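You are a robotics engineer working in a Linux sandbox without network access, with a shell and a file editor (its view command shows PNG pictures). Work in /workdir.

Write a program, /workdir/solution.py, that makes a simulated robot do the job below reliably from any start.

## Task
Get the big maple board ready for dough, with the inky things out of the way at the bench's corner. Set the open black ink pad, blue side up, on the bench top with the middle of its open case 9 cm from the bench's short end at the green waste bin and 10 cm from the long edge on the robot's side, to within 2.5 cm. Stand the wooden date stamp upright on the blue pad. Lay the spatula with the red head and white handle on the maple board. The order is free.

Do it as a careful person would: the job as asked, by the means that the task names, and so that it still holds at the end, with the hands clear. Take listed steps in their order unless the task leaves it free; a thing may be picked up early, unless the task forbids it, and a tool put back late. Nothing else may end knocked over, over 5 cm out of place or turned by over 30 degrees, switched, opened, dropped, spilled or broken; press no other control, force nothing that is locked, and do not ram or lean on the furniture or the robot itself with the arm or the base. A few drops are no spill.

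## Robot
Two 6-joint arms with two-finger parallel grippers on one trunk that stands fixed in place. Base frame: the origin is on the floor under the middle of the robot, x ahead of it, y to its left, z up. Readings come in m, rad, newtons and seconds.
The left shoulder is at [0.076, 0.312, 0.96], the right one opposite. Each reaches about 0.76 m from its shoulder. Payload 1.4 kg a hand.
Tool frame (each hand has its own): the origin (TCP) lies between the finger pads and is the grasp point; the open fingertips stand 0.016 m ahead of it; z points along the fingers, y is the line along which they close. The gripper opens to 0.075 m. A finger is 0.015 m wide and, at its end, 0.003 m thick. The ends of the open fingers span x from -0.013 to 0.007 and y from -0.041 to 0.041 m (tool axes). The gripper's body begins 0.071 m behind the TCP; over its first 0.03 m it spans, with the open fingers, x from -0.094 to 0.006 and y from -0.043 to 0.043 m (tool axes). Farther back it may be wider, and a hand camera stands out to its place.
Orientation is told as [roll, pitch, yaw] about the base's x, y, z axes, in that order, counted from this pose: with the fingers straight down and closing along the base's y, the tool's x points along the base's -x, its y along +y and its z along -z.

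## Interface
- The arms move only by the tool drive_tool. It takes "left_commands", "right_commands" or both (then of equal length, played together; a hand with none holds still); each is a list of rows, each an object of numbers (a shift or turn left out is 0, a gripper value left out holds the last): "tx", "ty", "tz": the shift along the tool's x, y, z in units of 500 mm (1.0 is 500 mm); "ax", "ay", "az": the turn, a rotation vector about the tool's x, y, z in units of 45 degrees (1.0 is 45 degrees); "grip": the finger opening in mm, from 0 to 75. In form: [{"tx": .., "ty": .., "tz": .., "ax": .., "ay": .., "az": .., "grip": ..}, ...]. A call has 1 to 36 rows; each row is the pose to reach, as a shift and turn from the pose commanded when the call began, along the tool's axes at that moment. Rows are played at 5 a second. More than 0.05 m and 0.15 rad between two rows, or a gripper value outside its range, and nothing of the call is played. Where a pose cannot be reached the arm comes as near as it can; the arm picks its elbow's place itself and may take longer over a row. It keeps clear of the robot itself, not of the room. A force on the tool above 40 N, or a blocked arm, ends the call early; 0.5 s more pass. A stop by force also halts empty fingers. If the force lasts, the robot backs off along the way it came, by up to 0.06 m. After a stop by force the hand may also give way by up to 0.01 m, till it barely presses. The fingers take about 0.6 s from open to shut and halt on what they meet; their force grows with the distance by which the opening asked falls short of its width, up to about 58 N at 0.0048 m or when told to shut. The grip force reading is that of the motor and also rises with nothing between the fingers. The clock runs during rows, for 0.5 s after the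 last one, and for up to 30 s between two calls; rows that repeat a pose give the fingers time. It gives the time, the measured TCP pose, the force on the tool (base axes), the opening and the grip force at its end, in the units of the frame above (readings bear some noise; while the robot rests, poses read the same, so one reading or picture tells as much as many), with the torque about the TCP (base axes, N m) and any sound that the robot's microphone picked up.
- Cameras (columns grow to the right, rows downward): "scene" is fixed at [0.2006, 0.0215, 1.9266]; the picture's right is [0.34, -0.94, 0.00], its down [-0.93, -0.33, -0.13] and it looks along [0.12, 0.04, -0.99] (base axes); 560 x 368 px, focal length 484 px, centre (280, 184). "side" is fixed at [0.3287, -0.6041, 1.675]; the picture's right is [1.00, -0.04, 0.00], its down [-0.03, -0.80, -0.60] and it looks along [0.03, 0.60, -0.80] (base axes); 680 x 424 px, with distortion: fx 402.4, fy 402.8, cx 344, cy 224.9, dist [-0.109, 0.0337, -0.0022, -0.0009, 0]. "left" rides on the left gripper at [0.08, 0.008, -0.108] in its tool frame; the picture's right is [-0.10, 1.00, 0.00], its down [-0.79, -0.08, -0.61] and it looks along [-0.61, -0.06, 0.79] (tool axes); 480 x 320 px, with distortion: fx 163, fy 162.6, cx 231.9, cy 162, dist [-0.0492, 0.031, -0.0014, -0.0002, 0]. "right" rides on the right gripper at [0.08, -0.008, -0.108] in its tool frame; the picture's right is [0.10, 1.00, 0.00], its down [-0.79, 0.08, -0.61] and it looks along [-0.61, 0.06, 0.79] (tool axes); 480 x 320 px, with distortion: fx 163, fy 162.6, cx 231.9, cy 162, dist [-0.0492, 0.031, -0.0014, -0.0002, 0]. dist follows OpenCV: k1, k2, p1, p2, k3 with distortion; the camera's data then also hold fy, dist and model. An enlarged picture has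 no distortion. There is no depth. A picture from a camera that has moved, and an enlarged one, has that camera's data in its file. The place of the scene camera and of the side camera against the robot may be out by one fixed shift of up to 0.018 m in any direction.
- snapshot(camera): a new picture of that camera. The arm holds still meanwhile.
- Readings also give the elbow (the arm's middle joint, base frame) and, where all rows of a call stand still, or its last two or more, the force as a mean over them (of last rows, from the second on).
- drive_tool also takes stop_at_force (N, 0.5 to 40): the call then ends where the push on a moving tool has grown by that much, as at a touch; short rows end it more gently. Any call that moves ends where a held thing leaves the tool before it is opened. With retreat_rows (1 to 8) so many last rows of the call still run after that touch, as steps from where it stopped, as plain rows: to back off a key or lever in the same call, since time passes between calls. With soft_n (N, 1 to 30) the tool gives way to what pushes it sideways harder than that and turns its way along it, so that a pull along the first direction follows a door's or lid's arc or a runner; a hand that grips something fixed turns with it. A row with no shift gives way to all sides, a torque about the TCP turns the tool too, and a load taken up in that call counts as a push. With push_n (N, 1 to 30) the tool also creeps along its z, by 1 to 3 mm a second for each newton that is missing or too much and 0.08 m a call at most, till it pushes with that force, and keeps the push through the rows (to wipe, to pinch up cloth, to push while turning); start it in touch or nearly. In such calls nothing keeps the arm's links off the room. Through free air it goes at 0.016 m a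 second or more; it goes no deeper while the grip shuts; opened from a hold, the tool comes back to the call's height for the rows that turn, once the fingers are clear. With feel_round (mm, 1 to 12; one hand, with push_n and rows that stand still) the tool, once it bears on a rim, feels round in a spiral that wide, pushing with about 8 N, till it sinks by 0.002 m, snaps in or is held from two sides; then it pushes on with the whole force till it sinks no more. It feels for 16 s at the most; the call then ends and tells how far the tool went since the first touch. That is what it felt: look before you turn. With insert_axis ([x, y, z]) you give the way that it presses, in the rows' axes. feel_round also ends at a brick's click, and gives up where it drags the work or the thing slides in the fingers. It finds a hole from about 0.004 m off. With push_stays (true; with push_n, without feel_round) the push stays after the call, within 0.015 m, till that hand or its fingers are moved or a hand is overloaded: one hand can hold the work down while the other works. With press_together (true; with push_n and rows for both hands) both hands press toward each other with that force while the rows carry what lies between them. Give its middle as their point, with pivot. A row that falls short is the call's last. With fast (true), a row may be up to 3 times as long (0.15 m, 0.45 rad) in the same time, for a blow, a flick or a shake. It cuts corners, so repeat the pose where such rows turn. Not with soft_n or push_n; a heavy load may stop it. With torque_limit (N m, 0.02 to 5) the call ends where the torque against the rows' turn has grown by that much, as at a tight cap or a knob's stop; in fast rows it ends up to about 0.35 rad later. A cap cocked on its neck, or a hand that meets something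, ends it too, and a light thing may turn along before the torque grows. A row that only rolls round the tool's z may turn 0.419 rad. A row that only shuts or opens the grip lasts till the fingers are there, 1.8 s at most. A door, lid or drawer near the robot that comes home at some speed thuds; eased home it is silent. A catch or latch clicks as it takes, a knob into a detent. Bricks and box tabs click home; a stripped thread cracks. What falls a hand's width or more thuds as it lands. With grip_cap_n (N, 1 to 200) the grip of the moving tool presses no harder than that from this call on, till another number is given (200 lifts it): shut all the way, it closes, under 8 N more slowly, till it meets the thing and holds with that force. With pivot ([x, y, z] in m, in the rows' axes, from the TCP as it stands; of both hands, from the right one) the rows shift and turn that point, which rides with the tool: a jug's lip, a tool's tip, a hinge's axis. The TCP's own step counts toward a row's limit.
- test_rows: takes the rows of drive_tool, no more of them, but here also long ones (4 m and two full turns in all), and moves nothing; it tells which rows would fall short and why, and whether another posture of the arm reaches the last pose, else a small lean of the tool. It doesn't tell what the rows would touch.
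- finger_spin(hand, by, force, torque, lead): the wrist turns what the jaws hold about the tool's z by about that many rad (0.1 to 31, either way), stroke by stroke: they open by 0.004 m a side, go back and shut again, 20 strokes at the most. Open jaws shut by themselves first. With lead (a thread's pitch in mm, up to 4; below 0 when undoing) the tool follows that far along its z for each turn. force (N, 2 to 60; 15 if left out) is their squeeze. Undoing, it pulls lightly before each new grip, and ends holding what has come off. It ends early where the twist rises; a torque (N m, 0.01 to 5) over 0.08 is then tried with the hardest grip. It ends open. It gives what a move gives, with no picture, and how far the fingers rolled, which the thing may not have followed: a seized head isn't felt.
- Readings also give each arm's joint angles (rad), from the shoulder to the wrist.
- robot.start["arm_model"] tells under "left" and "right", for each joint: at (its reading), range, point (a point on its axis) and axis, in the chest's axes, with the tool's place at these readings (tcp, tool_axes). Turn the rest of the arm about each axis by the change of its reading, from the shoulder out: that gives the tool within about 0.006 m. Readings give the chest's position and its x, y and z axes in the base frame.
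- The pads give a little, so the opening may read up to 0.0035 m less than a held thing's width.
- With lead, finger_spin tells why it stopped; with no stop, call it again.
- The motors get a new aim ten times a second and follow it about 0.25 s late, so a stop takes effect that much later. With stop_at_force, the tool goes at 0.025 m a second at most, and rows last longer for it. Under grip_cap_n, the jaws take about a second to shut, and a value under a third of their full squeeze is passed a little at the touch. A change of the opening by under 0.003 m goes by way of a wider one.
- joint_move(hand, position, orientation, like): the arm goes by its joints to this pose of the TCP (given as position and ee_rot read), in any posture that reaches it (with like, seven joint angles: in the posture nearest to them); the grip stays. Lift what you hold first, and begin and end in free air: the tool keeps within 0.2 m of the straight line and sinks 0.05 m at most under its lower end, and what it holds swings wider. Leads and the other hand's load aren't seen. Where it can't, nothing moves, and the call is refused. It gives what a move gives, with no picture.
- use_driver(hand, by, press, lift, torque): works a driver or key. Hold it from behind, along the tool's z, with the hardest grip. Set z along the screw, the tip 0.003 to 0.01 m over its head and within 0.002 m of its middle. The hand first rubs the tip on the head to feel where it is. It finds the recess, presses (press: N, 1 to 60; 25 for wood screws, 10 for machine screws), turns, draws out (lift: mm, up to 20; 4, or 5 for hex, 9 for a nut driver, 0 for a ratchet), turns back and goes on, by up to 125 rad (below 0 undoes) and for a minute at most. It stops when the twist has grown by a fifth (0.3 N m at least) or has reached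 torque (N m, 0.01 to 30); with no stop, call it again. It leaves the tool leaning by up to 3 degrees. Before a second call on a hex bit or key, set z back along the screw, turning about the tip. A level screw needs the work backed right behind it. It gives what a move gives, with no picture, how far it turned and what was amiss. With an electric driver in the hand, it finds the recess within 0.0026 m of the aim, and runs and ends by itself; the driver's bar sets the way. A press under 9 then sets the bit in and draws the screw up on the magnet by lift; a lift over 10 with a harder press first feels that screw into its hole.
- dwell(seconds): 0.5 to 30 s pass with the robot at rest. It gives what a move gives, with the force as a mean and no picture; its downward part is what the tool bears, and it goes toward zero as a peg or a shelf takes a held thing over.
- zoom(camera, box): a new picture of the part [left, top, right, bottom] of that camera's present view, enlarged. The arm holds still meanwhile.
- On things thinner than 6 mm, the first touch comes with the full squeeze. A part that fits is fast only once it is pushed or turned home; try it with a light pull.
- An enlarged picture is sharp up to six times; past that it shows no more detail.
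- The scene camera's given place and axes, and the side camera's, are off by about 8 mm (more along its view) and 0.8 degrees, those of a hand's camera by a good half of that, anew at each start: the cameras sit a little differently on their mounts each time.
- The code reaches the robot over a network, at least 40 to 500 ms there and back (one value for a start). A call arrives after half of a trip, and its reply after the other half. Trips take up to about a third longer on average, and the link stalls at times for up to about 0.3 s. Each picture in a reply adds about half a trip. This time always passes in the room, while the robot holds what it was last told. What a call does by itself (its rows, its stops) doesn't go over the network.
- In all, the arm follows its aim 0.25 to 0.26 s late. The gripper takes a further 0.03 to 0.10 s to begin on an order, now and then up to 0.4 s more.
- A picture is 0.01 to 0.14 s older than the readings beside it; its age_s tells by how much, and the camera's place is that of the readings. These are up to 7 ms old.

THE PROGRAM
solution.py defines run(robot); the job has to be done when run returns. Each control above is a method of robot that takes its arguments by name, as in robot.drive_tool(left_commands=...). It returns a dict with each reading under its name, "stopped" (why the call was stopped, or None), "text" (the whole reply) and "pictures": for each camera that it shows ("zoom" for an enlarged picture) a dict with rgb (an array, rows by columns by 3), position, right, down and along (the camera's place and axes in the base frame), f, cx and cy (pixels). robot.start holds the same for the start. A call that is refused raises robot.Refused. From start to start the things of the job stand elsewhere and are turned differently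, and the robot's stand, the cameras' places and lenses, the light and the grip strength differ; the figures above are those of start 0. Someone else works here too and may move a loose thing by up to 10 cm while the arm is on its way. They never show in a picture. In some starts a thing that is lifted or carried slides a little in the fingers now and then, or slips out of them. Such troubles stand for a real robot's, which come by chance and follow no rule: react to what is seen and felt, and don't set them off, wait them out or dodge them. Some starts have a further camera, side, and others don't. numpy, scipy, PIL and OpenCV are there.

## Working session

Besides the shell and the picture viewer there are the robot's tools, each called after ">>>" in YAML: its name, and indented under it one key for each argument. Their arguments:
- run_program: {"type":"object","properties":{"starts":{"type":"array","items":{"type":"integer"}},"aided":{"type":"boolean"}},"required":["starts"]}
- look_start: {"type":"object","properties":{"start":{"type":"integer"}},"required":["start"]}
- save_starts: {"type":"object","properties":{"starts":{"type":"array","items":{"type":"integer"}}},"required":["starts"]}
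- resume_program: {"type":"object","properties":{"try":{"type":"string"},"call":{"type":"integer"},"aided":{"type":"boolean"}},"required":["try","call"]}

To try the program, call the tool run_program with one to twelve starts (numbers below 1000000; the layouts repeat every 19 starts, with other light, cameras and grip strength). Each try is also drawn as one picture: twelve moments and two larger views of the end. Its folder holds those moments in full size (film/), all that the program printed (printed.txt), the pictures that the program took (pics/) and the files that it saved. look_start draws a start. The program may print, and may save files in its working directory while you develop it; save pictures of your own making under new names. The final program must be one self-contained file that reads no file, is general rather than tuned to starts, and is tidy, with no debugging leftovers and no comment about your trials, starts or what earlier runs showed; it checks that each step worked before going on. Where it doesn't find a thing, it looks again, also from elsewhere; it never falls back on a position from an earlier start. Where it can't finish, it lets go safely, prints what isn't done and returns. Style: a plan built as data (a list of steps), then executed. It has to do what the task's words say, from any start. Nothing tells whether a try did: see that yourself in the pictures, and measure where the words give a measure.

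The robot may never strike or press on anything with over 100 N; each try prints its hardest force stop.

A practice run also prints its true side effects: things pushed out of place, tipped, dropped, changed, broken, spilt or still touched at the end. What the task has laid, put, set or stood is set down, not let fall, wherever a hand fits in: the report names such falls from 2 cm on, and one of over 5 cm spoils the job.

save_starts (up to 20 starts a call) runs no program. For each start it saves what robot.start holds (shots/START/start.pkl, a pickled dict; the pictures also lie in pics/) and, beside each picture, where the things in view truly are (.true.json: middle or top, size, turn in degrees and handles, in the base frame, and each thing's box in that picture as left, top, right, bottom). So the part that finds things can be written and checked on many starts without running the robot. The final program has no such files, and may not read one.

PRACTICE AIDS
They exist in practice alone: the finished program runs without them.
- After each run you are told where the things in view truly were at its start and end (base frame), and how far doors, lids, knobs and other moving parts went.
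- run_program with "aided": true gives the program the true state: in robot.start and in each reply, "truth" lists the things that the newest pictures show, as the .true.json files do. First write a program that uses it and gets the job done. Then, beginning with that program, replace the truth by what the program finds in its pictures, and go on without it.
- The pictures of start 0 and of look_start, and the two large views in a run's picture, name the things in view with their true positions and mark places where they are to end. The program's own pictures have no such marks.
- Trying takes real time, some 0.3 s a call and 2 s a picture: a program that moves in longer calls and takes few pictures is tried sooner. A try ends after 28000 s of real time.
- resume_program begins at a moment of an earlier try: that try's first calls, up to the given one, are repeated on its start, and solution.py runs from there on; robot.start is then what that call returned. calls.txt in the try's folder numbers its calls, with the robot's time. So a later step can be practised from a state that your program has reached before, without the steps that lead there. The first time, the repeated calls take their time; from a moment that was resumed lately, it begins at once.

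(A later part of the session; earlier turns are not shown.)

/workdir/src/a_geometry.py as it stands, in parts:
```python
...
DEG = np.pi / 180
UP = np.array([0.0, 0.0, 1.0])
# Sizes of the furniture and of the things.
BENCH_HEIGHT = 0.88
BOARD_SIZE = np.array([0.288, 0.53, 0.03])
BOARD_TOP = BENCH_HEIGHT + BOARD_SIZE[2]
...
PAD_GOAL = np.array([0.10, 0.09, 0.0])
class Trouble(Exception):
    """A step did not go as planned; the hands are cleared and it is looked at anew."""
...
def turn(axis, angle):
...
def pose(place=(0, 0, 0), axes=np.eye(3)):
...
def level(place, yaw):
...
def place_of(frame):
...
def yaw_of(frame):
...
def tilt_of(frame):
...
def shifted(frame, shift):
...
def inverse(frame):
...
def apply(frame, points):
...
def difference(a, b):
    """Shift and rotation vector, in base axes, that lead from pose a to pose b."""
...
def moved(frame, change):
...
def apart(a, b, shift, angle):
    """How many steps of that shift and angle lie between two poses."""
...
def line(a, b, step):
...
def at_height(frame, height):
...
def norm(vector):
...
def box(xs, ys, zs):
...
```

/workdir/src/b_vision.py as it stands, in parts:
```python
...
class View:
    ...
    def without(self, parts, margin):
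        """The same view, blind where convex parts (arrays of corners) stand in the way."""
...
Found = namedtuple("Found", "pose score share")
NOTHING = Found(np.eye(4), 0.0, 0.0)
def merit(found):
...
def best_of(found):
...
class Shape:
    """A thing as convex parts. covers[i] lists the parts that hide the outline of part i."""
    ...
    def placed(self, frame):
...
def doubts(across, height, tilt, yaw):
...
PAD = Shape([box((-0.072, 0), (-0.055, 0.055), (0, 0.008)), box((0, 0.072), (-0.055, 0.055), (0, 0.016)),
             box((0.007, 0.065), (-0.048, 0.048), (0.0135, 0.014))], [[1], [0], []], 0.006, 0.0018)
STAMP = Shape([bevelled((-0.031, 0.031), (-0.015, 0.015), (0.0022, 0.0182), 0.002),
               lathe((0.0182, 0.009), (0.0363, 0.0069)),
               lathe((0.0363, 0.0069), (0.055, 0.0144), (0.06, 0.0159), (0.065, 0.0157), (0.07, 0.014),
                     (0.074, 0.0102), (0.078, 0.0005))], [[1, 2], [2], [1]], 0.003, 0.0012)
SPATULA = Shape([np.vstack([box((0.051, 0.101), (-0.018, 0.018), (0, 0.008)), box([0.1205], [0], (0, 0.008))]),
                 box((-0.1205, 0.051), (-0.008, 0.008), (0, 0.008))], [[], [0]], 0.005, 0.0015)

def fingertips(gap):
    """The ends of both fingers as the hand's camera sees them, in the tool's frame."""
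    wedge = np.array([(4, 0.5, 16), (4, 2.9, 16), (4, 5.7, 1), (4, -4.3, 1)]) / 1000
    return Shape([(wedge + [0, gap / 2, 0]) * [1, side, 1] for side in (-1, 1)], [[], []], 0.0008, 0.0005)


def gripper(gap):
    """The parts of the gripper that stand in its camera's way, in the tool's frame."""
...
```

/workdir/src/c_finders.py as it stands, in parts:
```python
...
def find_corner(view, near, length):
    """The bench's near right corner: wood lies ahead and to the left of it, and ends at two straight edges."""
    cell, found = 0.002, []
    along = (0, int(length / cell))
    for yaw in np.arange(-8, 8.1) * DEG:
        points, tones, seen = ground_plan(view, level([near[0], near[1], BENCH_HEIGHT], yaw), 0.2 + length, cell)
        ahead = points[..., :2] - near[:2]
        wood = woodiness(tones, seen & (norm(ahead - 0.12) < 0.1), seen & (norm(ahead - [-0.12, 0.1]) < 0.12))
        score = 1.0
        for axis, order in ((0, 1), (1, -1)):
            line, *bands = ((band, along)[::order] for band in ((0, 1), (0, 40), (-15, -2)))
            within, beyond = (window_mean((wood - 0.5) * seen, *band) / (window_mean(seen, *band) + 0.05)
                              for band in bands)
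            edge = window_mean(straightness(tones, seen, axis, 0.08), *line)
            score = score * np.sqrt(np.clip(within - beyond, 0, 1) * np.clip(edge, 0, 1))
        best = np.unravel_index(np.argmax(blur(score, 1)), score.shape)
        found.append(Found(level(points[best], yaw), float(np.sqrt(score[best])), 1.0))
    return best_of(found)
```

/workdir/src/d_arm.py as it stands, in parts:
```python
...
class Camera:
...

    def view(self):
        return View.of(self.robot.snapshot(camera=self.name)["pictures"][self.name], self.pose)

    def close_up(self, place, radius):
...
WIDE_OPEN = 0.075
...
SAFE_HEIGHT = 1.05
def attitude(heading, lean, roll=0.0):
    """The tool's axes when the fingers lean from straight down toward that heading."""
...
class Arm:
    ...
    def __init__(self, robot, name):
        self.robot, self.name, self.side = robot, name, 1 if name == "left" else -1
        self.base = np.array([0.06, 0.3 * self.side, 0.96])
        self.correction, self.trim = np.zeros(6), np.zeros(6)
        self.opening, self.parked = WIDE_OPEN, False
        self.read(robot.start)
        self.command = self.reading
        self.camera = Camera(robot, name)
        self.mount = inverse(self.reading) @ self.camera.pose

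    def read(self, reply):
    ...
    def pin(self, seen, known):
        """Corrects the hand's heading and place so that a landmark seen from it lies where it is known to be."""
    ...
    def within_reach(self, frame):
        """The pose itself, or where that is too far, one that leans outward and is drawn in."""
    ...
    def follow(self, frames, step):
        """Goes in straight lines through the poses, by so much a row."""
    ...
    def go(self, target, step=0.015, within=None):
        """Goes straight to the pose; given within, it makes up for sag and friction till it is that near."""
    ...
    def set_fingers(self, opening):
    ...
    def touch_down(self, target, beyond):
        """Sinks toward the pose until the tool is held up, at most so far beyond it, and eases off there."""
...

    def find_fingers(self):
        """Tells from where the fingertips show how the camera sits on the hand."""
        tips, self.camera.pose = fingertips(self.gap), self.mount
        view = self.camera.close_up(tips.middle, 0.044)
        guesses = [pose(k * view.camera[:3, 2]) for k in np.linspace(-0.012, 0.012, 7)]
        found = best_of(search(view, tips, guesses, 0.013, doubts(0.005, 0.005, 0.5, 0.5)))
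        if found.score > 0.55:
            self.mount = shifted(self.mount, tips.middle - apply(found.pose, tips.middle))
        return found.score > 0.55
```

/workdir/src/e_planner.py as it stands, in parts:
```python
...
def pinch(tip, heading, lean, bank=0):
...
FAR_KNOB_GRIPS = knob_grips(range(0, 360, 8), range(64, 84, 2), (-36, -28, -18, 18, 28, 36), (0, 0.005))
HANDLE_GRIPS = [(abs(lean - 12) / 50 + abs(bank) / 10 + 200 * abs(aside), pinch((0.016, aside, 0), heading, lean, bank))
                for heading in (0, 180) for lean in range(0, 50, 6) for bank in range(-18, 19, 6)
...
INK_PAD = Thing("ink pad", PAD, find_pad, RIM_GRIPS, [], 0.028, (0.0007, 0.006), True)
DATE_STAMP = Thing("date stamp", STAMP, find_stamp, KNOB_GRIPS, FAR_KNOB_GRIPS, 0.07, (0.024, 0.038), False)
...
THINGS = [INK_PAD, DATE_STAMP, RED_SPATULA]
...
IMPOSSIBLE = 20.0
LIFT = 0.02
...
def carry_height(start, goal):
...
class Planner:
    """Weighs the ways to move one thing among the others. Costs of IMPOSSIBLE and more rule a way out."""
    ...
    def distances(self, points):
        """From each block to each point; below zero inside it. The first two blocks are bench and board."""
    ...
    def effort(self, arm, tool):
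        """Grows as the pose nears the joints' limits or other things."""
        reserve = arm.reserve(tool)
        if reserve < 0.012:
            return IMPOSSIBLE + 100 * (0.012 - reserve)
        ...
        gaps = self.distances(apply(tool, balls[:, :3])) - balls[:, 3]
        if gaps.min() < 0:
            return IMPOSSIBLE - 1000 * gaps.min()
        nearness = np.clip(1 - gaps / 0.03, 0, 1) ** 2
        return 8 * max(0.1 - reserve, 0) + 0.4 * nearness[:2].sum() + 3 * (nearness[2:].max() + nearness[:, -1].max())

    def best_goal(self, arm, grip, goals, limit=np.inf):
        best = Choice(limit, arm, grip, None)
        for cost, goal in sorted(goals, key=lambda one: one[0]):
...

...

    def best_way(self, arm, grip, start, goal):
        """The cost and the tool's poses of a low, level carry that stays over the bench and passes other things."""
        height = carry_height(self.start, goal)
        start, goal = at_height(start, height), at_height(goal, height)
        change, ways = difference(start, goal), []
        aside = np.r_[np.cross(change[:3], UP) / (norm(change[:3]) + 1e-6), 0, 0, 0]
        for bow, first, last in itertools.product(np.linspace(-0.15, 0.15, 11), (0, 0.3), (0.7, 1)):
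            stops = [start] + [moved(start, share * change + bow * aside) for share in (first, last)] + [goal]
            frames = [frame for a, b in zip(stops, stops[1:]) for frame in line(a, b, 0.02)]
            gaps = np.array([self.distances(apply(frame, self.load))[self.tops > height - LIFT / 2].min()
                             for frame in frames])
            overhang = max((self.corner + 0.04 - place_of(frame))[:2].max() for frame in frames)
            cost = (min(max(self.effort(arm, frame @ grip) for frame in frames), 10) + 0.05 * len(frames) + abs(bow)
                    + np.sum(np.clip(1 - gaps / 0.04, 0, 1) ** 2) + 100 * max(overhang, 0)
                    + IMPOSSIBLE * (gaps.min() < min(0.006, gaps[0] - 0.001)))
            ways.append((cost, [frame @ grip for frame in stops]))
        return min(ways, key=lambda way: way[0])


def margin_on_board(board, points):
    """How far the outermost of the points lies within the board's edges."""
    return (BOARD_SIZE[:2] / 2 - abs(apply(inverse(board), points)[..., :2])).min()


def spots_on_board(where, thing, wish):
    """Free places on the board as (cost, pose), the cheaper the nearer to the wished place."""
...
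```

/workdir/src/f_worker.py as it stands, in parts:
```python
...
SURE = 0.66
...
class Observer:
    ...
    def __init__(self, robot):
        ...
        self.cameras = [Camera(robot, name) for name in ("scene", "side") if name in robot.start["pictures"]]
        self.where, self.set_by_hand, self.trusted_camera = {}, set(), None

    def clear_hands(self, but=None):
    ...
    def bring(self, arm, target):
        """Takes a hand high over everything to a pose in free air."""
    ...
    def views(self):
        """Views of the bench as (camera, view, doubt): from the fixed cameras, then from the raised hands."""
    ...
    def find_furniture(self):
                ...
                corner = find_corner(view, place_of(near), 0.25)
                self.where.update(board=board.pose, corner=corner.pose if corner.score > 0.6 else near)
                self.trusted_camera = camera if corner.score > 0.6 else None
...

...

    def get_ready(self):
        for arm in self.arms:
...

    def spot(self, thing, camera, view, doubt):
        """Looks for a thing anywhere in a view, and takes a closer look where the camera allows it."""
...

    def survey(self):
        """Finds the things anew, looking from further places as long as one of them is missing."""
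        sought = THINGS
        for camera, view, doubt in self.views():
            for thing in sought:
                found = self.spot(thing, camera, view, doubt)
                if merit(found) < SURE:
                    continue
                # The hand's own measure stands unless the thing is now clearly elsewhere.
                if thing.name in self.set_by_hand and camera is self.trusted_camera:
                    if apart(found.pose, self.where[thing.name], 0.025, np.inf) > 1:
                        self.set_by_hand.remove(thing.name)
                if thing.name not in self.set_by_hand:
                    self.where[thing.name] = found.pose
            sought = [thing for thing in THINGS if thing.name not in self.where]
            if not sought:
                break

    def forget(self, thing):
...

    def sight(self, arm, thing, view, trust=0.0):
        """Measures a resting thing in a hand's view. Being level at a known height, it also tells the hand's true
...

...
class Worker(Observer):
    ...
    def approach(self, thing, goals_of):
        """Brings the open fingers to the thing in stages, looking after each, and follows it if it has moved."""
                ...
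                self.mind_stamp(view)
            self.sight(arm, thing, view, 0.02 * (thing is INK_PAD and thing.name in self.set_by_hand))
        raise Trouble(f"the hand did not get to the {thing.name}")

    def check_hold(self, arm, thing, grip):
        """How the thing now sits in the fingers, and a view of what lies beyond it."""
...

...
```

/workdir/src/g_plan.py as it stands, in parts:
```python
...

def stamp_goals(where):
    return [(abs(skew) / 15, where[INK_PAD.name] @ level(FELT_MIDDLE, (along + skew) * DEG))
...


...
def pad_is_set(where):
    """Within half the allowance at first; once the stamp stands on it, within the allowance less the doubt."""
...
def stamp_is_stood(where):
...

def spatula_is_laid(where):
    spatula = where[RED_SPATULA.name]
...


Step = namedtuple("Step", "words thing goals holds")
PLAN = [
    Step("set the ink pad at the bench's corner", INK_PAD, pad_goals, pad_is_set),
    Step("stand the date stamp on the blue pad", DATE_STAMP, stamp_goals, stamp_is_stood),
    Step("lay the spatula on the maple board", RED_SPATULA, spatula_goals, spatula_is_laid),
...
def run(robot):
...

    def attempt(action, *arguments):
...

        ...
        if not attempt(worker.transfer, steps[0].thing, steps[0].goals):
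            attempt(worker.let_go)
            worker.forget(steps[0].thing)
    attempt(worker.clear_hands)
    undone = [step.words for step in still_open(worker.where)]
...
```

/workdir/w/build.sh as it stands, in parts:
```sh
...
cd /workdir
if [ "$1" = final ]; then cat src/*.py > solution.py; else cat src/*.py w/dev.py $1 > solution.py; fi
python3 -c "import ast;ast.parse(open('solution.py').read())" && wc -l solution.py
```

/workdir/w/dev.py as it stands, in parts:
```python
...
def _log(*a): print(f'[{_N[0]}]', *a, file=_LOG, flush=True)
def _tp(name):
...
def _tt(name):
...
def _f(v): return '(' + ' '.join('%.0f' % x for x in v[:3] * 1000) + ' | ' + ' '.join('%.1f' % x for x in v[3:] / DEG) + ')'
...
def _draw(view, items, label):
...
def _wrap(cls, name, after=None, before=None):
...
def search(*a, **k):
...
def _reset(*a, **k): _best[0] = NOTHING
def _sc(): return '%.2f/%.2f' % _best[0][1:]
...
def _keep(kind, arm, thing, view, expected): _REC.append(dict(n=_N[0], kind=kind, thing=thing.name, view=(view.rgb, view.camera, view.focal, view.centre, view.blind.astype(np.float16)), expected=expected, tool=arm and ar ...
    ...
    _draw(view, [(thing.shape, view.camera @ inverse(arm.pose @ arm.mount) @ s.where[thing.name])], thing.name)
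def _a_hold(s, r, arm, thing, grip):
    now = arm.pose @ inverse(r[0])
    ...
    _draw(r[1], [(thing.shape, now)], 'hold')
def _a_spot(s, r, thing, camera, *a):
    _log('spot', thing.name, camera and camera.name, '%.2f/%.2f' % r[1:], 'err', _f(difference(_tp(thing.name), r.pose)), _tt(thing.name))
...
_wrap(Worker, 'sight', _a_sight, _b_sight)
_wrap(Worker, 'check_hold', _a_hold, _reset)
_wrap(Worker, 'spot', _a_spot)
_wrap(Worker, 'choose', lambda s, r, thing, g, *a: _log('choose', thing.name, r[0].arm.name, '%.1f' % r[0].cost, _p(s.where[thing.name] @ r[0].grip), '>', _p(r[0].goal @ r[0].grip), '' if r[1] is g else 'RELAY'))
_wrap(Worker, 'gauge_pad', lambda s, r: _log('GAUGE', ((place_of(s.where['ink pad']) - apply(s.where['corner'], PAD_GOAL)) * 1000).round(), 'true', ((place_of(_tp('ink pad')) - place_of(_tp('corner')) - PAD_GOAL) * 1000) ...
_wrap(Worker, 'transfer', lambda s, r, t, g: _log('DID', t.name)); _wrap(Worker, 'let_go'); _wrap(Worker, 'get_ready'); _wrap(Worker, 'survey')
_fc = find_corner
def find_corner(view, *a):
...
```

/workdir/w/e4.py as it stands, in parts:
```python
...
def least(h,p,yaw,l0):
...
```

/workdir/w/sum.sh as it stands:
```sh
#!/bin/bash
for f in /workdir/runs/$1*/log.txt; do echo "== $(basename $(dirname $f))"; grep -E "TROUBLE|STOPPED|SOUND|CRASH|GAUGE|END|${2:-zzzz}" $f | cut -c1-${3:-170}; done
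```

```bash
cd /workdir && python3 - <<'EOF'
import re
def sub(path, old, new, count=1):
    s=open(path).read(); assert s.count(old)>=1, (path, old[:60]); open(path,'w').write(s.replace(old,new,count))
def between(path, a, b, new):
    s=open(path).read(); i=s.index(a); j=s.index(b,i) if b else len(s); open(path,'w').write(s[:i]+new+s[j:])
between('src/b_vision.py','SPATULA = Shape(','def fingertips','''SPATULA = Shape([np.vstack([box((0.051, 0.101), (-0.018, 0.018), heights), box([0.1205], [0], heights)])
                 for heights in ((0, 0.008), (0.0075, 0.008))]
                + [box((-0.1205, 0.051), (-0.008, 0.008), (0, 0.008))], [[2], [], [1]], 0.004, 0.0015)


''')
sub('src/a_geometry.py','BENCH_HEIGHT = 0.88\n','BENCH_HEIGHT, BENCH_THICKNESS = 0.88, 0.044\n')
sub('src/c_finders.py','''        found.append(Found(level(points[best], yaw), float(np.sqrt(score[best])), 1.0))''','''        # Seen from beyond an edge, the wood ends at the lower rim of the bench top.
        inward = np.maximum(points[best] - view.eye, 0) * BENCH_THICKNESS / (view.eye[2] - BENCH_HEIGHT)
        found.append(Found(level(points[best] + inward, yaw), float(np.sqrt(score[best])), 1.0))''')
between('src/d_arm.py','    def view(self):\n        self.camera.pose = self.pose @ self.mount','    def find_fingers','''    def view(self, *focus):
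        """What the hand's camera sees past the fingers; a close-up if a place and a radius are given."""
        self.camera.pose = self.pose @ self.mount
        view = self.camera.close_up(*focus) if focus else self.camera.view()
        return view.without([apply(self.pose, part) for part in gripper(self.gap)], 0.0015)

''')
sub('src/d_arm.py','''        self.opening, self.parked = WIDE_OPEN, False
''','''        self.opening, self.parked = WIDE_OPEN, False
        self.load, self.grip = None, None
''')
sub('src/e_planner.py','pinch((0.016, aside, 0)','pinch((0.01, aside, 0)')
between('src/e_planner.py','        if gaps.min() < 0:\n','    def best_goal','''        nearness = np.clip(1 - gaps / 0.03, 0, 1) ** 2
        return (8 * max(0.1 - reserve, 0) + 0.4 * nearness[:2].sum() + 3 * (nearness[2:].max() + nearness[:, -1].max())
                + (gaps.min() < 0) * (IMPOSSIBLE - 1000 * gaps.min()))

''')
between('src/e_planner.py','    def best_way','def margin_on_board','''    def best_way(self, arm, grip, start, goal):
        """The tool's poses of a low, level carry that stays over the bench and passes around or over other things."""
        height = carry_height(self.start, goal)
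        start, goal = at_height(start, height), at_height(goal, height)
        change = difference(start, goal)
        aside = np.r_[np.cross(change[:3], UP) / (norm(change[:3]) + 1e-6), 0, 0, 0]
        over = [arm.within_reach(shifted(frame, STAMP.high[2] * UP) @ grip) for frame in (start, goal)]
        ways = [(2 * IMPOSSIBLE, [start @ grip, *over, goal @ grip])]
        for bow, first, last in itertools.product(np.linspace(-0.15, 0.15, 11), (0, 0.3), (0.7, 1)):
            stops = [start] + [moved(start, share * change + bow * aside) for share in (first, last)] + [goal]
            frames = [frame for a, b in zip(stops, stops[1:]) for frame in line(a, b, 0.02)]
            gaps = np.array([self.distances(apply(frame, self.load))[self.tops > height - LIFT / 2].min()
                             for frame in frames])
            if gaps.min() > min(0.006, gaps[0] - 0.001):
                overhang = max((self.corner + 0.04 - place_of(frame))[:2].max() for frame in frames)
                cost = (min(max(self.effort(arm, frame @ grip) for frame in frames), 10) + 0.05 * len(frames)
                        + abs(bow) + np.sum(np.clip(1 - gaps / 0.04, 0, 1) ** 2) + 100 * max(overhang, 0))
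                ways.append((cost, [frame @ grip for frame in stops]))
        return min(ways, key=lambda way: way[0])[1]


''')
f='src/f_worker.py'
sub(f,'''        self.where, self.set_by_hand, self.trusted_camera = {}, set(), None
''','''        self.where, self.corner_seen, self.gauge = {}, False, None
''')
between(f,'                self.where.update(board=board.pose','    def get_ready','''                self.corner_seen = corner.score > 0.6
                self.where.update(board=board.pose, corner=corner.pose if self.corner_seen else near)
                return
        raise Trouble("the board with the ink pad is not to be seen")

    def go_over(self, corner):
        """Brings the right hand's camera straight above the bench's corner, where its errors count least."""
        arm, self.right.opening = self.right, WIDE_OPEN
        above = arm.within_reach(pose(place_of(corner) + [0.062, 0.062, 0.07], attitude(45 * DEG, -3 * DEG)))
        if apart(arm.pose, above, 0.12, 1.2) > 1:
            self.bring(arm, at_height(above, SAFE_HEIGHT))
        arm.go(above, 0.02)

    def corner_below(self, covered=()):
        view = self.right.view(apply(self.right.pose, [0.02, 0, 0.07]), 0.085)
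        return find_corner(view.without(covered, 0.006), view.eye, 0.13)

    def measure_corner(self):
        """Ties the hands' readings to the place where the fixed camera sees the corner."""
        corner = self.where["corner"]
        for _ in range(5):
            self.go_over(corner)
            found = self.corner_below()
            corner = found.pose if found.score > 0.6 else shifted(corner, [0, -0.06, 0])
            if found.score > 0.6 and norm(difference(corner, self.right.camera.pose)[:2]) < 0.04:
                if not self.corner_seen or apart(corner, self.where["corner"], 0.06, np.inf) > 1:
                    self.where["corner"] = level(place_of(corner), yaw_of(self.where["board"]))
                    self.corner_seen = False
                self.right.pin(corner, self.where["corner"])
                self.left.correction[:2] = self.right.correction[:2] / 2
                return
        raise Trouble("the bench's corner is not to be seen")

    def gauge_pad(self):
        """Measures from close by where the bench's corner lies from the pad."""
        self.go_over(self.where["corner"])
        self.sight(self.right, INK_PAD, self.right.view())
        found = self.corner_below(PAD.placed(self.where[INK_PAD.name]))
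        if found.score > 0.7:
            self.gauge = inverse(self.where[INK_PAD.name]) @ found.pose

    def apply_gauge(self):
        """Carries that measure over to the view of the whole bench, unless the two disagree widely."""
        shift = difference(self.where["corner"], self.where[INK_PAD.name] @ self.gauge)[:3] * [1, 1, 0]
        if norm(shift) < (0.022 if self.corner_seen else 0.05):
            self.where["corner"], self.corner_seen = shifted(self.where["corner"], shift), True
            for arm in self.arms:
                arm.correction[:3] += shift

''')
between(f,'    def survey(self):','    def sight(','''    def survey(self):
        """Finds the things anew, looking from further places as long as one of them is missing."""
        for thing in THINGS:
            self.where.pop(thing.name, None)
        for camera, view, doubt in self.views():
            for thing in THINGS:
                found = NOTHING if thing.name in self.where else self.spot(thing, camera, view, doubt)
                if merit(found) > SURE:
                    self.where[thing.name] = found.pose
            if self.gauge is not None and INK_PAD.name in self.where:
                self.apply_gauge()
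            self.gauge = None
            if all(thing.name in self.where for thing in THINGS):
                break

''')
sub(f,'''            self.sight(arm, thing, view, 0.02 * (thing is INK_PAD and thing.name in self.set_by_hand))
''','''            nearly_there = thing is INK_PAD and apart(self.where[thing.name], choice.goal, 0.12, np.inf) < 1
            self.sight(arm, thing, view, 0.025 * nearly_there)
''')
between(f,'    def check_hold(',None,'''    def check_hold(self, arm):
        """Measures how the load now sits in the fingers; gives a view of what lies beyond it."""
        if arm.gap < arm.load.width[0] / 3:
            raise Trouble(f"the {arm.load.name} is no longer in the hand")
        view, shape = arm.view(), arm.load.shape
        guesses = [arm.pose @ pose(axes=turn("y", swing * DEG)) @ inverse(arm.grip) for swing in range(-24, 25, 6)]
        found = best_of(search(view, shape, guesses, 0.02, doubts(0.008, 0.008, 5, 5)))
        if merit(found) > SURE:
            arm.grip = inverse(found.pose) @ arm.pose
        return view.without(shape.placed(arm.pose @ inverse(arm.grip)), 0.0015)

    def pick_up(self, arm, thing, grip):
        start = self.where[thing.name]
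        if thing.flat:
            arm.touch_down(start @ grip, 0.012)
        arm.set_fingers(0)
        if not thing.width[0] < arm.gap < thing.width[1]:
            arm.set_fingers(thing.opening)
            raise Trouble(f"the fingers missed the {thing.name}")
        arm.load, arm.grip = thing, inverse(start) @ arm.pose
        arm.go(shifted(arm.pose, LIFT * UP), 0.008, within=0.006)

    def carry(self, arm, goals_of):
        self.check_hold(arm)
        planner, now = Planner(self.where, arm.load), arm.pose @ inverse(arm.grip)
        goal = planner.best_goal(arm, arm.grip, goals_of(self.where)).goal
        if goal is None:
            raise Trouble(f"there is no room for the {arm.load.name}")
        arm.follow(planner.best_way(arm, arm.grip, level(place_of(now), yaw_of(now)), goal), 0.014)
        return goal

    def follow_pad(self, arm, view, goal):
        """A goal on the pad, moved along to where the hand now sees the pad."""
        before = self.where[INK_PAD.name]
        self.sight(arm, INK_PAD, view)
        if apart(self.where[INK_PAD.name], before, 0.05, np.inf) > 1:
            raise Trouble("the ink pad has been moved")
        return self.where[INK_PAD.name] @ inverse(before) @ goal

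    def set_down(self, arm, goal, on_pad=False):
        """Lowers the load in stages, aiming anew before each, till it rests level at the goal; then lets go."""
        for _ in range(3):
            for _ in range(2):
                view = self.check_hold(arm)
                goal = self.follow_pad(arm, view, goal) if on_pad else goal
                arm.go(shifted(goal @ arm.grip, 0.016 * UP), 0.008, within=0.003)
            arm.touch_down(goal @ arm.grip, 0.03)
            self.check_hold(arm)
            rest = arm.pose @ inverse(arm.grip)
            if apart(at_height(rest, goal[2, 3]), goal, 0.011, 9 * DEG) < 1:
                break
            arm.go(shifted(arm.pose, LIFT * UP), 0.008)
        else:
            raise Trouble(f"the {arm.load.name} does not come to rest as it should")
        thing = arm.load
        arm.correction[2] += goal[2, 3] - rest[2, 3]
        self.where[thing.name] = goal
        self.release(arm)
        self.sight(arm, thing, arm.view())

    def release(self, arm):
        opening, arm.load = min(arm.gap + (0.012 if arm.load.flat else 0.04), WIDE_OPEN), None
        arm.set_fingers(opening)
        raised = shifted(arm.pose, 0.025 * UP)
        arm.follow([raised, shifted(raised, -0.03 * raised[:3, 2])], 0.008)

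    def transfer(self, thing, goals_of):
        """Moves a thing to the best of its goals or, where no grip reaches one, a stage toward them."""
        choice, goals_of = self.approach(thing, goals_of)
        self.pick_up(choice.arm, thing, choice.grip)
        self.set_down(choice.arm, self.carry(choice.arm, goals_of), goals_of is stamp_goals)
        if goals_of is pad_goals:
            self.gauge_pad()

    def put_back(self):
        """Takes whatever a hand still holds to a free spot on the board."""
        for arm in self.arms:
            if arm.load:
                spots = functools.partial(spots_on_board, thing=arm.load, wish=place_of(arm.pose))
                self.set_down(arm, self.carry(arm, spots))

    def let_go(self):
        """Sets down whatever a hand still holds, right where it is."""
        for arm in self.arms:
            if arm.load:
                if arm.gap > arm.load.width[0] / 3:
                    arm.touch_down(arm.pose, 0.08)
                self.release(arm)
''')
g='src/g_plan.py'
sub(g,'def stamp_goals(where):','''def aside_goals(where):
    return spots_on_board(where, DATE_STAMP, apply(where["board"], [-0.03, -0.12, 0]))


def stamp_goals(where):''')
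sub(g,'def spatula_is_laid(where):','''def pad_is_free(where):
    return not stamp_is_stood(where) or pad_is_set(where)


def spatula_is_laid(where):''')
sub(g,'PLAN = [\n','PLAN = [\n    Step("take the date stamp off the ink pad while that is out of place", DATE_STAMP, aside_goals, pad_is_free),\n')
sub(g,'''            attempt(worker.let_go)
            worker.forget(steps[0].thing)
''','''            any(attempt(way_out) for way_out in (worker.put_back, worker.let_go, worker.let_go))
''')
d='w/dev.py'
between(d,'def _a_hold(','def _a_spot','''_G = [None]
def _b_hold(s, arm): _reset(); _G[0] = arm.grip
def _a_hold(s, r, arm):
    now, thing = arm.pose @ inverse(arm.grip), arm.load
    _log('hold', thing.name, _sc(), 'change', _f(difference(arm.pose @ inverse(_G[0]), now)), 'tilt %.1f' % (tilt_of(now) / DEG), 'err', _f(difference(_tp(thing.name), now)), _tt(thing.name))
    _draw(r, [(thing.shape, now)], 'hold'); _keep('hold', arm, thing, _V[0], arm.pose @ inverse(_G[0]))
_V = [None]
def _a_view(s, r, *a): _V[0] = r
_wrap(Arm, 'view', _a_view)
''')
sub(d,"_wrap(Worker, 'check_hold', _a_hold, _reset)","_wrap(Worker, 'check_hold', _a_hold, _b_hold)")
between(d,"_wrap(Worker, 'gauge_pad'","_wrap(Worker, 'transfer'",'''def _true_pad(): return ((place_of(_tp('ink pad')) - place_of(_tp('corner')) - PAD_GOAL) * 1000).round()
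_wrap(Worker, 'gauge_pad', lambda s, r: _log('GAUGE', None if s.gauge is None else ((place_of(inverse(s.gauge)) - PAD_GOAL) * 1000).round(), 'true', _true_pad()))
_wrap(Worker, 'apply_gauge', None, lambda s: _log('GAUGE scene', s.corner_seen, ((place_of(s.where['ink pad']) - apply(s.where['corner'], PAD_GOAL)) * 1000).round(), 'true', _true_pad()))
_wrap(Worker, 'put_back')
''')
EOF
w/build.sh
```

```text
1338 solution.py
```

>>> run_program:
  starts: [1,4,6,8,9,10,11,12,13,14,2,3]
  aided: true

```text
start 1: the program ran to its end; ended at 298 s after 158 calls; force stops 0; side effects: none; picture: runs/015_start1/film.png
truly, at the start (base frame, m): ink pad middle [0.57, 0.006, 0.918], turned 90.0 degrees; maple bench middle [0.719, 1.12, 0.44], turned 90.0 degrees; date stamp middle [0.637, 0.117, 0.949], turned -30.0 degrees; ink pad top [0.606, 0.006, 0.924], turned 90.0 degrees; red spatula middle [0.37, 0.147, 0.884], turned -90.0 degrees; maple board top [0.534, 0.229, 0.91], turned 90.0 degrees; maple board middle [0.554, 0.199, 0.895], turned 90.0 degrees; proofing basket middle [0.563, 0.6, 0.913], turned 80.0 degrees; proofing basket middle [0.563, 0.6, 0.932], turned 80.0 degrees; proofing basket middle [0.563, 0.6, 0.952], turned 80.0 degrees; proofing basket middle [0.563, 0.601, 0.971], turned 80.0 degrees; small white loaf middle [0.742, -0.048, 0.924]
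truly, at the end (base frame, m): ink pad middle [0.444, -0.162, 0.888], turned 88.0 degrees; maple bench middle [0.719, 1.12, 0.44], turned 90.0 degrees; date stamp middle [0.475, -0.159, 0.933], turned -89.0 degrees; ink pad top [0.48, -0.163, 0.894], turned 88.0 degrees; red spatula middle [0.507, 0.256, 0.914], turned -90.0 degrees; maple board top [0.534, 0.229, 0.91], turned 90.0 degrees
Trouble: the ink pad is no longer in the hand
Trouble: the ink pad is no longer in the hand
All done.

start 4: the program ran to its end; ended at 251 s after 138 calls; force stops 0; side effects: none; picture: runs/015_start4/film.png
truly, at the start (base frame, m): ink pad middle [0.478, 0.052, 0.918], turned 90.0 degrees; maple bench middle [0.719, 1.07, 0.44], turned 90.0 degrees; date stamp middle [0.654, 0.041, 0.949], turned 142.0 degrees; ink pad top [0.514, 0.052, 0.924], turned 90.0 degrees; red spatula middle [0.37, 0.097, 0.884], turned -90.0 degrees; maple board top [0.534, 0.179, 0.91], turned 90.0 degrees; maple board middle [0.554, 0.149, 0.895], turned 90.0 degrees; proofing basket middle [0.563, 0.55, 0.913], turned 80.0 degrees; proofing basket middle [0.563, 0.55, 0.932], turned 80.0 degrees; proofing basket middle [0.563, 0.55, 0.952], turned 80.0 degrees; proofing basket middle [0.563, 0.551, 0.971], turned 80.0 degrees
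truly, at the end (base frame, m): ink pad middle [0.433, -0.213, 0.888], turned 90.0 degrees; maple bench middle [0.719, 1.07, 0.44], turned 90.0 degrees; date stamp middle [0.461, -0.214, 0.933], turned 90.0 degrees; ink pad top [0.469, -0.213, 0.894], turned 90.0 degrees; red spatula middle [0.54, 0.211, 0.914], turned -77.0 degrees; maple board top [0.534, 0.179, 0.91], turned 90.0 degrees
All done.

start 6: the program ran to its end; ended at 241 s after 129 calls; force stops 0; side effects: none; picture: runs/015_start6/film.png
truly, at the start (base frame, m): ink pad middle [0.487, 0.088, 0.918], turned 90.0 degrees; maple bench middle [0.719, 1.12, 0.44], turned 90.0 degrees; date stamp middle [0.648, 0.125, 0.949], turned -93.0 degrees; ink pad top [0.523, 0.088, 0.924], turned 90.0 degrees; red spatula middle [0.367, 0.133, 0.884], turned -89.0 degrees; maple board top [0.534, 0.229, 0.91], turned 90.0 degrees; maple board middle [0.554, 0.199, 0.895], turned 90.0 degrees; proofing basket middle [0.563, 0.6, 0.913], turned 80.0 degrees; proofing basket middle [0.563, 0.6, 0.932], turned 80.0 degrees; proofing basket middle [0.563, 0.6, 0.952], turned 80.0 degrees; proofing basket middle [0.563, 0.601, 0.971], turned 80.0 degrees; small white loaf middle [0.742, -0.048, 0.924]
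truly, at the end (base frame, m): ink pad middle [0.443, -0.16, 0.888], turned 88.0 degrees; maple bench middle [0.719, 1.12, 0.44], turned 90.0 degrees; date stamp middle [0.477, -0.163, 0.933], turned -92.0 degrees; ink pad top [0.479, -0.161, 0.894], turned 88.0 degrees; red spatula middle [0.536, 0.211, 0.914], turned -75.0 degrees; maple board top [0.534, 0.229, 0.91], turned 90.0 degrees
All done.

start 8: the program ran to its end; ended at 395 s after 188 calls; force stops 0; side effects: none; picture: runs/015_start8/film.png
truly, at the start (base frame, m): ink pad middle [0.531, 0.027, 0.918], turned 90.0 degrees; maple bench middle [0.769, 1.12, 0.44], turned 90.0 degrees; date stamp middle [0.693, 0.151, 0.949], turned -142.0 degrees; ink pad top [0.567, 0.027, 0.924], turned 90.0 degrees; red spatula middle [0.42, 0.147, 0.884], turned -90.0 degrees; maple board top [0.584, 0.229, 0.91], turned 90.0 degrees; maple board middle [0.604, 0.199, 0.895], turned 90.0 degrees; proofing basket middle [0.613, 0.6, 0.913], turned 80.0 degrees; proofing basket middle [0.613, 0.6, 0.932], turned 80.0 degrees; proofing basket middle [0.613, 0.6, 0.952], turned 80.0 degrees; proofing basket middle [0.613, 0.601, 0.971], turned 80.0 degrees
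truly, at the end (base frame, m): ink pad middle [0.489, -0.16, 0.888], turned 89.0 degrees; maple bench middle [0.769, 1.12, 0.44], turned 90.0 degrees; date stamp middle [0.693, 0.151, 0.949], turned -142.0 degrees; ink pad top [0.525, -0.161, 0.894], turned 89.0 degrees; red spatula middle [0.545, 0.259, 0.914], turned -87.0 degrees; maple board top [0.584, 0.229, 0.91], turned 90.0 degrees
Trouble: the left hand does not see the date stamp
Trouble: the left hand does not see the date stamp
Trouble: the left hand does not see the date stamp
Trouble: the left hand does not see the date stamp
Trouble: the left hand does not see the date stamp
Trouble: the left hand does not see the date stamp
Trouble: the left hand does not see the spatula
Trouble: the left arm stopped: stopped in row 10 (left hand): the held thing left the tool; the commanded pose is now the measured one
Trouble: the spatula is no longer in the hand
Not done: stand the date stamp on the blue pad

start 9: the program ran to its end; ended at 277 s after 165 calls; force stops 0; side effects: none; picture: runs/015_start9/film.png
truly, at the start (base frame, m): ink pad middle [0.502, -0.084, 0.918], turned 90.0 degrees; maple bench middle [0.719, 0.97, 0.44], turned 90.0 degrees; date stamp middle [0.643, -0.087, 0.949], turned 82.0 degrees; ink pad top [0.538, -0.084, 0.924], turned 90.0 degrees; red spatula middle [0.366, 0.297, 0.884], turned 86.0 degrees; maple board top [0.534, 0.079, 0.91], turned 90.0 degrees; proofing basket middle [0.563, 0.45, 0.913], turned 80.0 degrees; proofing basket middle [0.563, 0.45, 0.932], turned 80.0 degrees; proofing basket middle [0.563, 0.45, 0.952], turned 80.0 degrees; proofing basket middle [0.563, 0.451, 0.971], turned 80.0 degrees; maple board middle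 [0.554, 0.049, 0.895], turned 90.0 degrees
truly, at the end (base frame, m): ink pad middle [0.44, -0.312, 0.888], turned 88.0 degrees; maple bench middle [0.719, 0.97, 0.44], turned 90.0 degrees; date stamp middle [0.473, -0.316, 0.933], turned 92.0 degrees; ink pad top [0.476, -0.313, 0.894], turned 88.0 degrees; red spatula middle [0.497, 0.101, 0.914], turned 87.0 degrees; maple board top [0.534, 0.079, 0.91], turned 90.0 degrees
Trouble: the right arm stopped: stopped in row 14 (right hand): the held thing left the tool; the commanded pose is now the measured one
Trouble: the ink pad is no longer in the hand
All done.

start 10: the program ran to its end; ended at 269 s after 150 calls; force stops 0; side effects: none; picture: runs/015_start10/film.png
truly, at the start (base frame, m): ink pad middle [0.484, 0.035, 0.918], turned 90.0 degrees; maple bench middle [0.719, 1.07, 0.44], turned 90.0 degrees; date stamp middle [0.628, 0.056, 0.949], turned -109.0 degrees; ink pad top [0.52, 0.035, 0.924], turned 90.0 degrees; red spatula middle [0.366, 0.17, 0.884], turned -85.0 degrees; maple board top [0.534, 0.179, 0.91], turned 90.0 degrees; maple board middle [0.554, 0.149, 0.895], turned 90.0 degrees; proofing basket middle [0.563, 0.55, 0.913], turned 80.0 degrees; proofing basket middle [0.563, 0.55, 0.932], turned 80.0 degrees; proofing basket middle [0.563, 0.55, 0.952], turned 80.0 degrees; proofing basket middle [0.563, 0.551, 0.971], turned 80.0 degrees
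truly, at the end (base frame, m): ink pad middle [0.435, -0.211, 0.888], turned 88.0 degrees; maple bench middle [0.719, 1.07, 0.44], turned 90.0 degrees; date stamp middle [0.468, -0.211, 0.933], turned -94.0 degrees; ink pad top [0.471, -0.213, 0.894], turned 88.0 degrees; red spatula middle [0.532, 0.206, 0.914], turned -79.0 degrees; maple board top [0.534, 0.179, 0.91], turned 90.0 degrees
Trouble: the left arm stopped: stopped in row 8 (left hand): the held thing left the tool; the commanded pose is now the measured one
Trouble: the spatula is no longer in the hand
All done.

start 11: the program ran to its end; ended at 673 s after 320 calls; force stops 0; side effects: none; picture: runs/015_start11/film.png
truly, at the start (base frame, m): ink pad middle [0.568, 0.005, 0.918], turned 90.0 degrees; maple bench middle [0.719, 1.12, 0.44], turned 90.0 degrees; date stamp middle [0.607, 0.127, 0.949], turned -133.0 degrees; ink pad top [0.604, 0.005, 0.924], turned 90.0 degrees; red spatula middle [0.37, 0.147, 0.884], turned -90.0 degrees; maple board top [0.534, 0.229, 0.91], turned 90.0 degrees; maple board middle [0.554, 0.199, 0.895], turned 90.0 degrees; proofing basket middle [0.563, 0.6, 0.913], turned 80.0 degrees; proofing basket middle [0.563, 0.6, 0.932], turned 80.0 degrees; proofing basket middle [0.563, 0.6, 0.952], turned 80.0 degrees; proofing basket middle [0.563, 0.601, 0.971], turned 80.0 degrees; small white loaf middle [0.742, -0.048, 0.924]
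truly, at the end (base frame, m): ink pad middle [0.53, -0.102, 0.906], turned 90.0 degrees; maple bench middle [0.719, 1.12, 0.44], turned 90.0 degrees; date stamp middle [0.607, 0.127, 0.949], turned -133.0 degrees; ink pad top [0.566, -0.104, 0.911], turned 90.0 degrees; red spatula middle [0.498, 0.266, 0.914], turned -90.0 degrees; maple board top [0.534, 0.229, 0.91], turned 90.0 degrees
Trouble: the right arm stopped: stopped in row 13 (right hand): the held thing left the tool; the commanded pose is now the measured one
Trouble: the ink pad is no longer in the hand
Trouble: the right hand felt nothing beneath it
Trouble: the hand did not get to the ink pad
Trouble: the hand did not get to the ink pad
Trouble: the hand did not get to the ink pad
Trouble: the hand did not get to the ink pad
Trouble: the right hand does not see the date stamp
Trouble: the right hand does not see the date stamp
Trouble: the right hand does not see the date stamp
Trouble: the right hand does not see the date stamp
Trouble: the right hand does not see the date stamp
Trouble: the right hand does not see the date stamp
Trouble: the left arm stopped: stopped in row 11 (left hand): the held thing left the tool; the commanded pose is now the measured one
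Trouble: the spatula is no longer in the hand
Not done: set the ink pad at the bench's corner; stand the date stamp on the blue pad

start 12: the program ran to its end; ended at 229 s after 128 calls; force stops 0; side effects: none; picture: runs/015_start12/film.png
truly, at the start (base frame, m): ink pad middle [0.473, 0.004, 0.918], turned 90.0 degrees; maple bench middle [0.719, 1.12, 0.44], turned 90.0 degrees; date stamp middle [0.643, 0.112, 0.949], turned 21.0 degrees; ink pad top [0.509, 0.004, 0.924], turned 90.0 degrees; red spatula middle [0.37, 0.147, 0.884], turned -90.0 degrees; maple board top [0.534, 0.229, 0.91], turned 90.0 degrees; maple board middle [0.554, 0.199, 0.895], turned 90.0 degrees; proofing basket middle [0.563, 0.6, 0.913], turned 80.0 degrees; proofing basket middle [0.563, 0.6, 0.932], turned 80.0 degrees; proofing basket middle [0.563, 0.6, 0.952], turned 80.0 degrees; proofing basket middle [0.563, 0.601, 0.971], turned 80.0 degrees; small white loaf middle [0.742, -0.048, 0.924]
truly, at the end (base frame, m): ink pad middle [0.443, -0.159, 0.888], turned 91.0 degrees; maple bench middle [0.719, 1.12, 0.44], turned 90.0 degrees; date stamp middle [0.477, -0.156, 0.933], turned -89.0 degrees; ink pad top [0.479, -0.158, 0.894], turned 91.0 degrees; red spatula middle [0.522, 0.259, 0.914], turned -89.0 degrees; maple board top [0.534, 0.229, 0.91], turned 90.0 degrees
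All done.

start 13: the program ran to its end; ended at 228 s after 141 calls; force stops 0; side effects: none; picture: runs/015_start13/film.png
truly, at the start (base frame, m): ink pad middle [0.547, -0.141, 0.918], turned 90.0 degrees; maple bench middle [0.769, 0.92, 0.44], turned 90.0 degrees; date stamp middle [0.673, -0.08, 0.949], turned 70.0 degrees; ink pad top [0.583, -0.141, 0.924], turned 90.0 degrees; red spatula middle [0.415, 0.255, 0.884], turned 85.0 degrees; maple board top [0.584, 0.029, 0.91], turned 90.0 degrees; proofing basket middle [0.613, 0.4, 0.913], turned 80.0 degrees; proofing basket middle [0.613, 0.4, 0.932], turned 80.0 degrees; proofing basket middle [0.613, 0.4, 0.952], turned 80.0 degrees; proofing basket middle [0.613, 0.401, 0.971], turned 80.0 degrees; maple board middle [0.604, -0.001, 0.895], turned 90.0 degrees; measuring jug middle [0.5, 0.69, 0.952], turned 110.0 degrees
truly, at the end (base frame, m): ink pad middle [0.49, -0.362, 0.888], turned 92.0 degrees; maple bench middle [0.769, 0.92, 0.44], turned 90.0 degrees; date stamp middle [0.523, -0.362, 0.933], turned 94.0 degrees; ink pad top [0.526, -0.361, 0.894], turned 92.0 degrees; red spatula middle [0.55, 0.033, 0.914], turned 84.0 degrees; maple board top [0.584, 0.029, 0.91], turned 90.0 degrees
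All done.

start 14: the program ran to its end; ended at 264 s after 147 calls; force stops 0; side effects: none; picture: runs/015_start14/film.png
truly, at the start (base frame, m): ink pad middle [0.521, 0.077, 0.918], turned 90.0 degrees; maple bench middle [0.719, 1.07, 0.44], turned 90.0 degrees; date stamp middle [0.654, 0.033, 0.949], turned -177.0 degrees; ink pad top [0.557, 0.077, 0.924], turned 90.0 degrees; red spatula middle [0.354, 0.045, 0.884], turned -90.0 degrees; maple board top [0.534, 0.179, 0.91], turned 90.0 degrees; maple board middle [0.554, 0.149, 0.895], turned 90.0 degrees; proofing basket middle [0.563, 0.55, 0.913], turned 80.0 degrees; proofing basket middle [0.563, 0.55, 0.932], turned 80.0 degrees; proofing basket middle [0.563, 0.55, 0.952], turned 80.0 degrees; proofing basket middle [0.563, 0.551, 0.971], turned 80.0 degrees
truly, at the end (base frame, m): ink pad middle [0.437, -0.223, 0.888], turned 89.0 degrees; maple bench middle [0.719, 1.07, 0.44], turned 90.0 degrees; date stamp middle [0.472, -0.22, 0.933], turned 107.0 degrees; ink pad top [0.473, -0.223, 0.894], turned 89.0 degrees; red spatula middle [0.499, 0.213, 0.914], turned -91.0 degrees; maple board top [0.534, 0.179, 0.91], turned 90.0 degrees
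All done.

start 2: the program ran to its end; ended at 225 s after 133 calls; force stops 0; side effects: none; picture: runs/015_start2/film.png
truly, at the start (base frame, m): ink pad middle [0.499, -0.021, 0.918], turned 90.0 degrees; maple bench middle [0.719, 1.02, 0.44], turned 90.0 degrees; date stamp middle [0.646, -0.037, 0.949], turned -69.0 degrees; ink pad top [0.535, -0.021, 0.924], turned 90.0 degrees; red spatula middle [0.37, 0.047, 0.884], turned -90.0 degrees; maple board top [0.534, 0.129, 0.91], turned 90.0 degrees; maple board middle [0.554, 0.099, 0.895], turned 90.0 degrees; proofing basket middle [0.563, 0.5, 0.913], turned 80.0 degrees; proofing basket middle [0.563, 0.5, 0.932], turned 80.0 degrees; proofing basket middle [0.563, 0.5, 0.952], turned 80.0 degrees; proofing basket middle [0.563, 0.501, 0.971], turned 80.0 degrees
truly, at the end (base frame, m): ink pad middle [0.443, -0.262, 0.888], turned 90.0 degrees; maple bench middle [0.719, 1.02, 0.44], turned 90.0 degrees; date stamp middle [0.481, -0.26, 0.933], turned -90.0 degrees; ink pad top [0.479, -0.262, 0.894], turned 90.0 degrees; red spatula middle [0.53, 0.147, 0.914], turned -62.0 degrees; maple board top [0.534, 0.129, 0.91], turned 90.0 degrees
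All done.

start 3: the program ran to its end; ended at 214 s after 131 calls; force stops 0; side effects: none; picture: runs/015_start3/film.png
truly, at the start (base frame, m): ink pad middle [0.457, 0.019, 0.918], turned 90.0 degrees; maple bench middle [0.669, 1.02, 0.44], turned 90.0 degrees; date stamp middle [0.596, -0.006, 0.949], turned 24.0 degrees; ink pad top [0.493, 0.019, 0.924], turned 90.0 degrees; red spatula middle [0.305, 0.161, 0.884], turned -91.0 degrees; maple board top [0.484, 0.129, 0.91], turned 90.0 degrees; proofing basket middle [0.513, 0.501, 0.971], turned 80.0 degrees; proofing basket middle [0.513, 0.5, 0.952], turned 80.0 degrees; proofing basket middle [0.513, 0.5, 0.932], turned 80.0 degrees; proofing basket middle [0.513, 0.5, 0.913], turned 80.0 degrees; measuring jug middle [0.4, 0.79, 0.952], turned 110.0 degrees; small white loaf middle [0.692, -0.148, 0.924]
truly, at the end (base frame, m): ink pad middle [0.384, -0.263, 0.888], turned 90.0 degrees; maple bench middle [0.669, 1.02, 0.44], turned 90.0 degrees; date stamp middle [0.419, -0.267, 0.933], turned 89.0 degrees; ink pad top [0.42, -0.263, 0.894], turned 90.0 degrees; red spatula middle [0.474, 0.156, 0.914], turned -92.0 degrees; maple board top [0.484, 0.129, 0.91], turned 90.0 degrees
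All done.
```

```bash
cd /workdir && w/sum.sh 015 "fingers.*False" 130 | grep -v "TROUBLE in put_back\|TROUBLE in play" | uniq -f1
```

```text
== 015_start1
[31] TROUBLE in check_hold the ink pad is no longer in the hand
[75] GAUGE [5. 3. 0.] true [3. 1. 0.]
[79] GAUGE scene True [ 3. -0.  0.] true [3. 1. 0.]
[158] END t None pad [ 6. -2.  0.] yaw -2 stamp [-5.  4.  0.] yaw 3 tilt 0 spatula [-47.  57.   0.]
== 015_start10
[48] GAUGE [-2.  2. -0.] true [-4.  0.  0.]
[52] GAUGE scene True [-6. -1.  0.] true [-4.  0.  0.]
[108] STOPPED stopped in row 8 (left hand): the held thing left the tool; the commanded pose is now the measured one
[108] TROUBLE in check_hold the spatula is no longer in the hand
[150] END t None pad [-3. -1.  0.] yaw -2 stamp [-3.  1.  0.] yaw -2 tilt 0 spatula [-22.  57.   0.]
== 015_start11
[33] STOPPED stopped in row 13 (right hand): the held thing left the tool; the commanded pose is now the measured one
[33] TROUBLE in check_hold the ink pad is no longer in the hand
[55] TROUBLE in touch_down the right hand felt nothing beneath it
[99] TROUBLE in transfer the hand did not get to the ink pad
[231] TROUBLE in sight the right hand does not see the date stamp
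[276] STOPPED stopped in row 11 (left hand): the held thing left the tool; the commanded pose is now the measured one
[276] TROUBLE in check_hold the spatula is no longer in the hand
[320] END t None pad [92. 58.  0.] yaw 0 stamp [ 41. 229.  16.] yaw -43 tilt 0 spatula [-56.  67.   0.]
== 015_start12
[47] GAUGE [ 4.  7. -0.] true [4. 5. 0.]
[51] GAUGE scene True [ 3.  6. -0.] true [4. 5. 0.]
[128] END t None pad [5. 1. 0.] yaw 1 stamp [-2.  2.  0.] yaw 0 tilt 0 spatula [-32.  60.   0.]
== 015_start13
[56] GAUGE [ 1. -1. -0.] true [-0. -2.  0.]
[60] GAUGE scene True [-2. -3. -0.] true [-0. -2.  0.]
[141] END t None pad [ 2. -2.  0.] yaw 2 stamp [-3. -1.  0.] yaw 2 tilt 0 spatula [-54.  34.   0.]
== 015_start14
[56] GAUGE [-4. -3.  0.] true [-5. -4.  0.]
[60] GAUGE scene True [-8. -7. -0.] true [-5. -4.  0.]
[147] END t None pad [ -1. -13.   0.] yaw -1 stamp [-1.  4.  0.] yaw 18 tilt 0 spatula [-55.  64.   0.]
== 015_start2
[55] GAUGE [ 3. -0.  0.] true [ 1. -2.  0.]
[59] GAUGE scene True [-4. -3. -0.] true [ 1. -2.  0.]
[133] END t None pad [ 5. -2.  0.] yaw 0 stamp [2. 2. 0.] yaw 0 tilt 0 spatula [-24.  48.   0.]
== 015_start3
[46] GAUGE [-4. -1.  0.] true [-5. -3.  0.]
[50] GAUGE scene True [-5. -4.  0.] true [-5. -3.  0.]
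[131] END t None pad [-4. -3.  0.] yaw 0 stamp [-1. -4.  0.] yaw -1 tilt 0 spatula [-30.  57.   0.]
== 015_start4
[50] GAUGE [-4.  0.  0.] true [-5. -3.  0.]
[54] GAUGE scene True [-4. -2.  0.] true [-5. -3.  0.]
[138] END t None pad [-5. -3.  0.] yaw 0 stamp [-8. -1.  0.] yaw 0 tilt 0 spatula [-14.  62.   0.]
== 015_start6
[53] GAUGE [5. 1. 0.] true [5. 0. 0.]
[57] GAUGE scene True [ 2. -5. -0.] true [5. 0. 0.]
[129] END t None pad [5. 0. 0.] yaw -2 stamp [-2. -2.  0.] yaw 0 tilt 0 spatula [-18.  12.   0.]
== 015_start8
[6] fingers right False 0.49/1.00 [  79.764   -6.937 -107.367]
[49] GAUGE [2. 4. 0.] true [1. 0. 0.]
[53] GAUGE scene True [-1. -2. -0.] true [1. 0. 0.]
[55] TROUBLE in sight the left hand does not see the date stamp
[92] TROUBLE in sight the left hand does not see the spatula
[136] STOPPED stopped in row 10 (left hand): the held thing left the tool; the commanded pose is now the measured one
[136] TROUBLE in check_hold the spatula is no longer in the hand
[188] END t None pad [1. 0. 0.] yaw -1 stamp [163. 315.  16.] yaw -51 tilt 0 spatula [-59.  60.   0.]
== 015_start9
[38] STOPPED stopped in row 14 (right hand): the held thing left the tool; the commanded pose is now the measured one
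[38] TROUBLE in check_hold the ink pad is no longer in the hand
[83] GAUGE [-3. -1. -0.] true [-3. -4.  0.]
[87] GAUGE scene True [-3. -8. -0.] true [-3. -4.  0.]
[165] END t None pad [ 2. -2.  0.] yaw -2 stamp [-3. -3.  0.] yaw 4 tilt 0 spatula [-57.  52.   0.]
```

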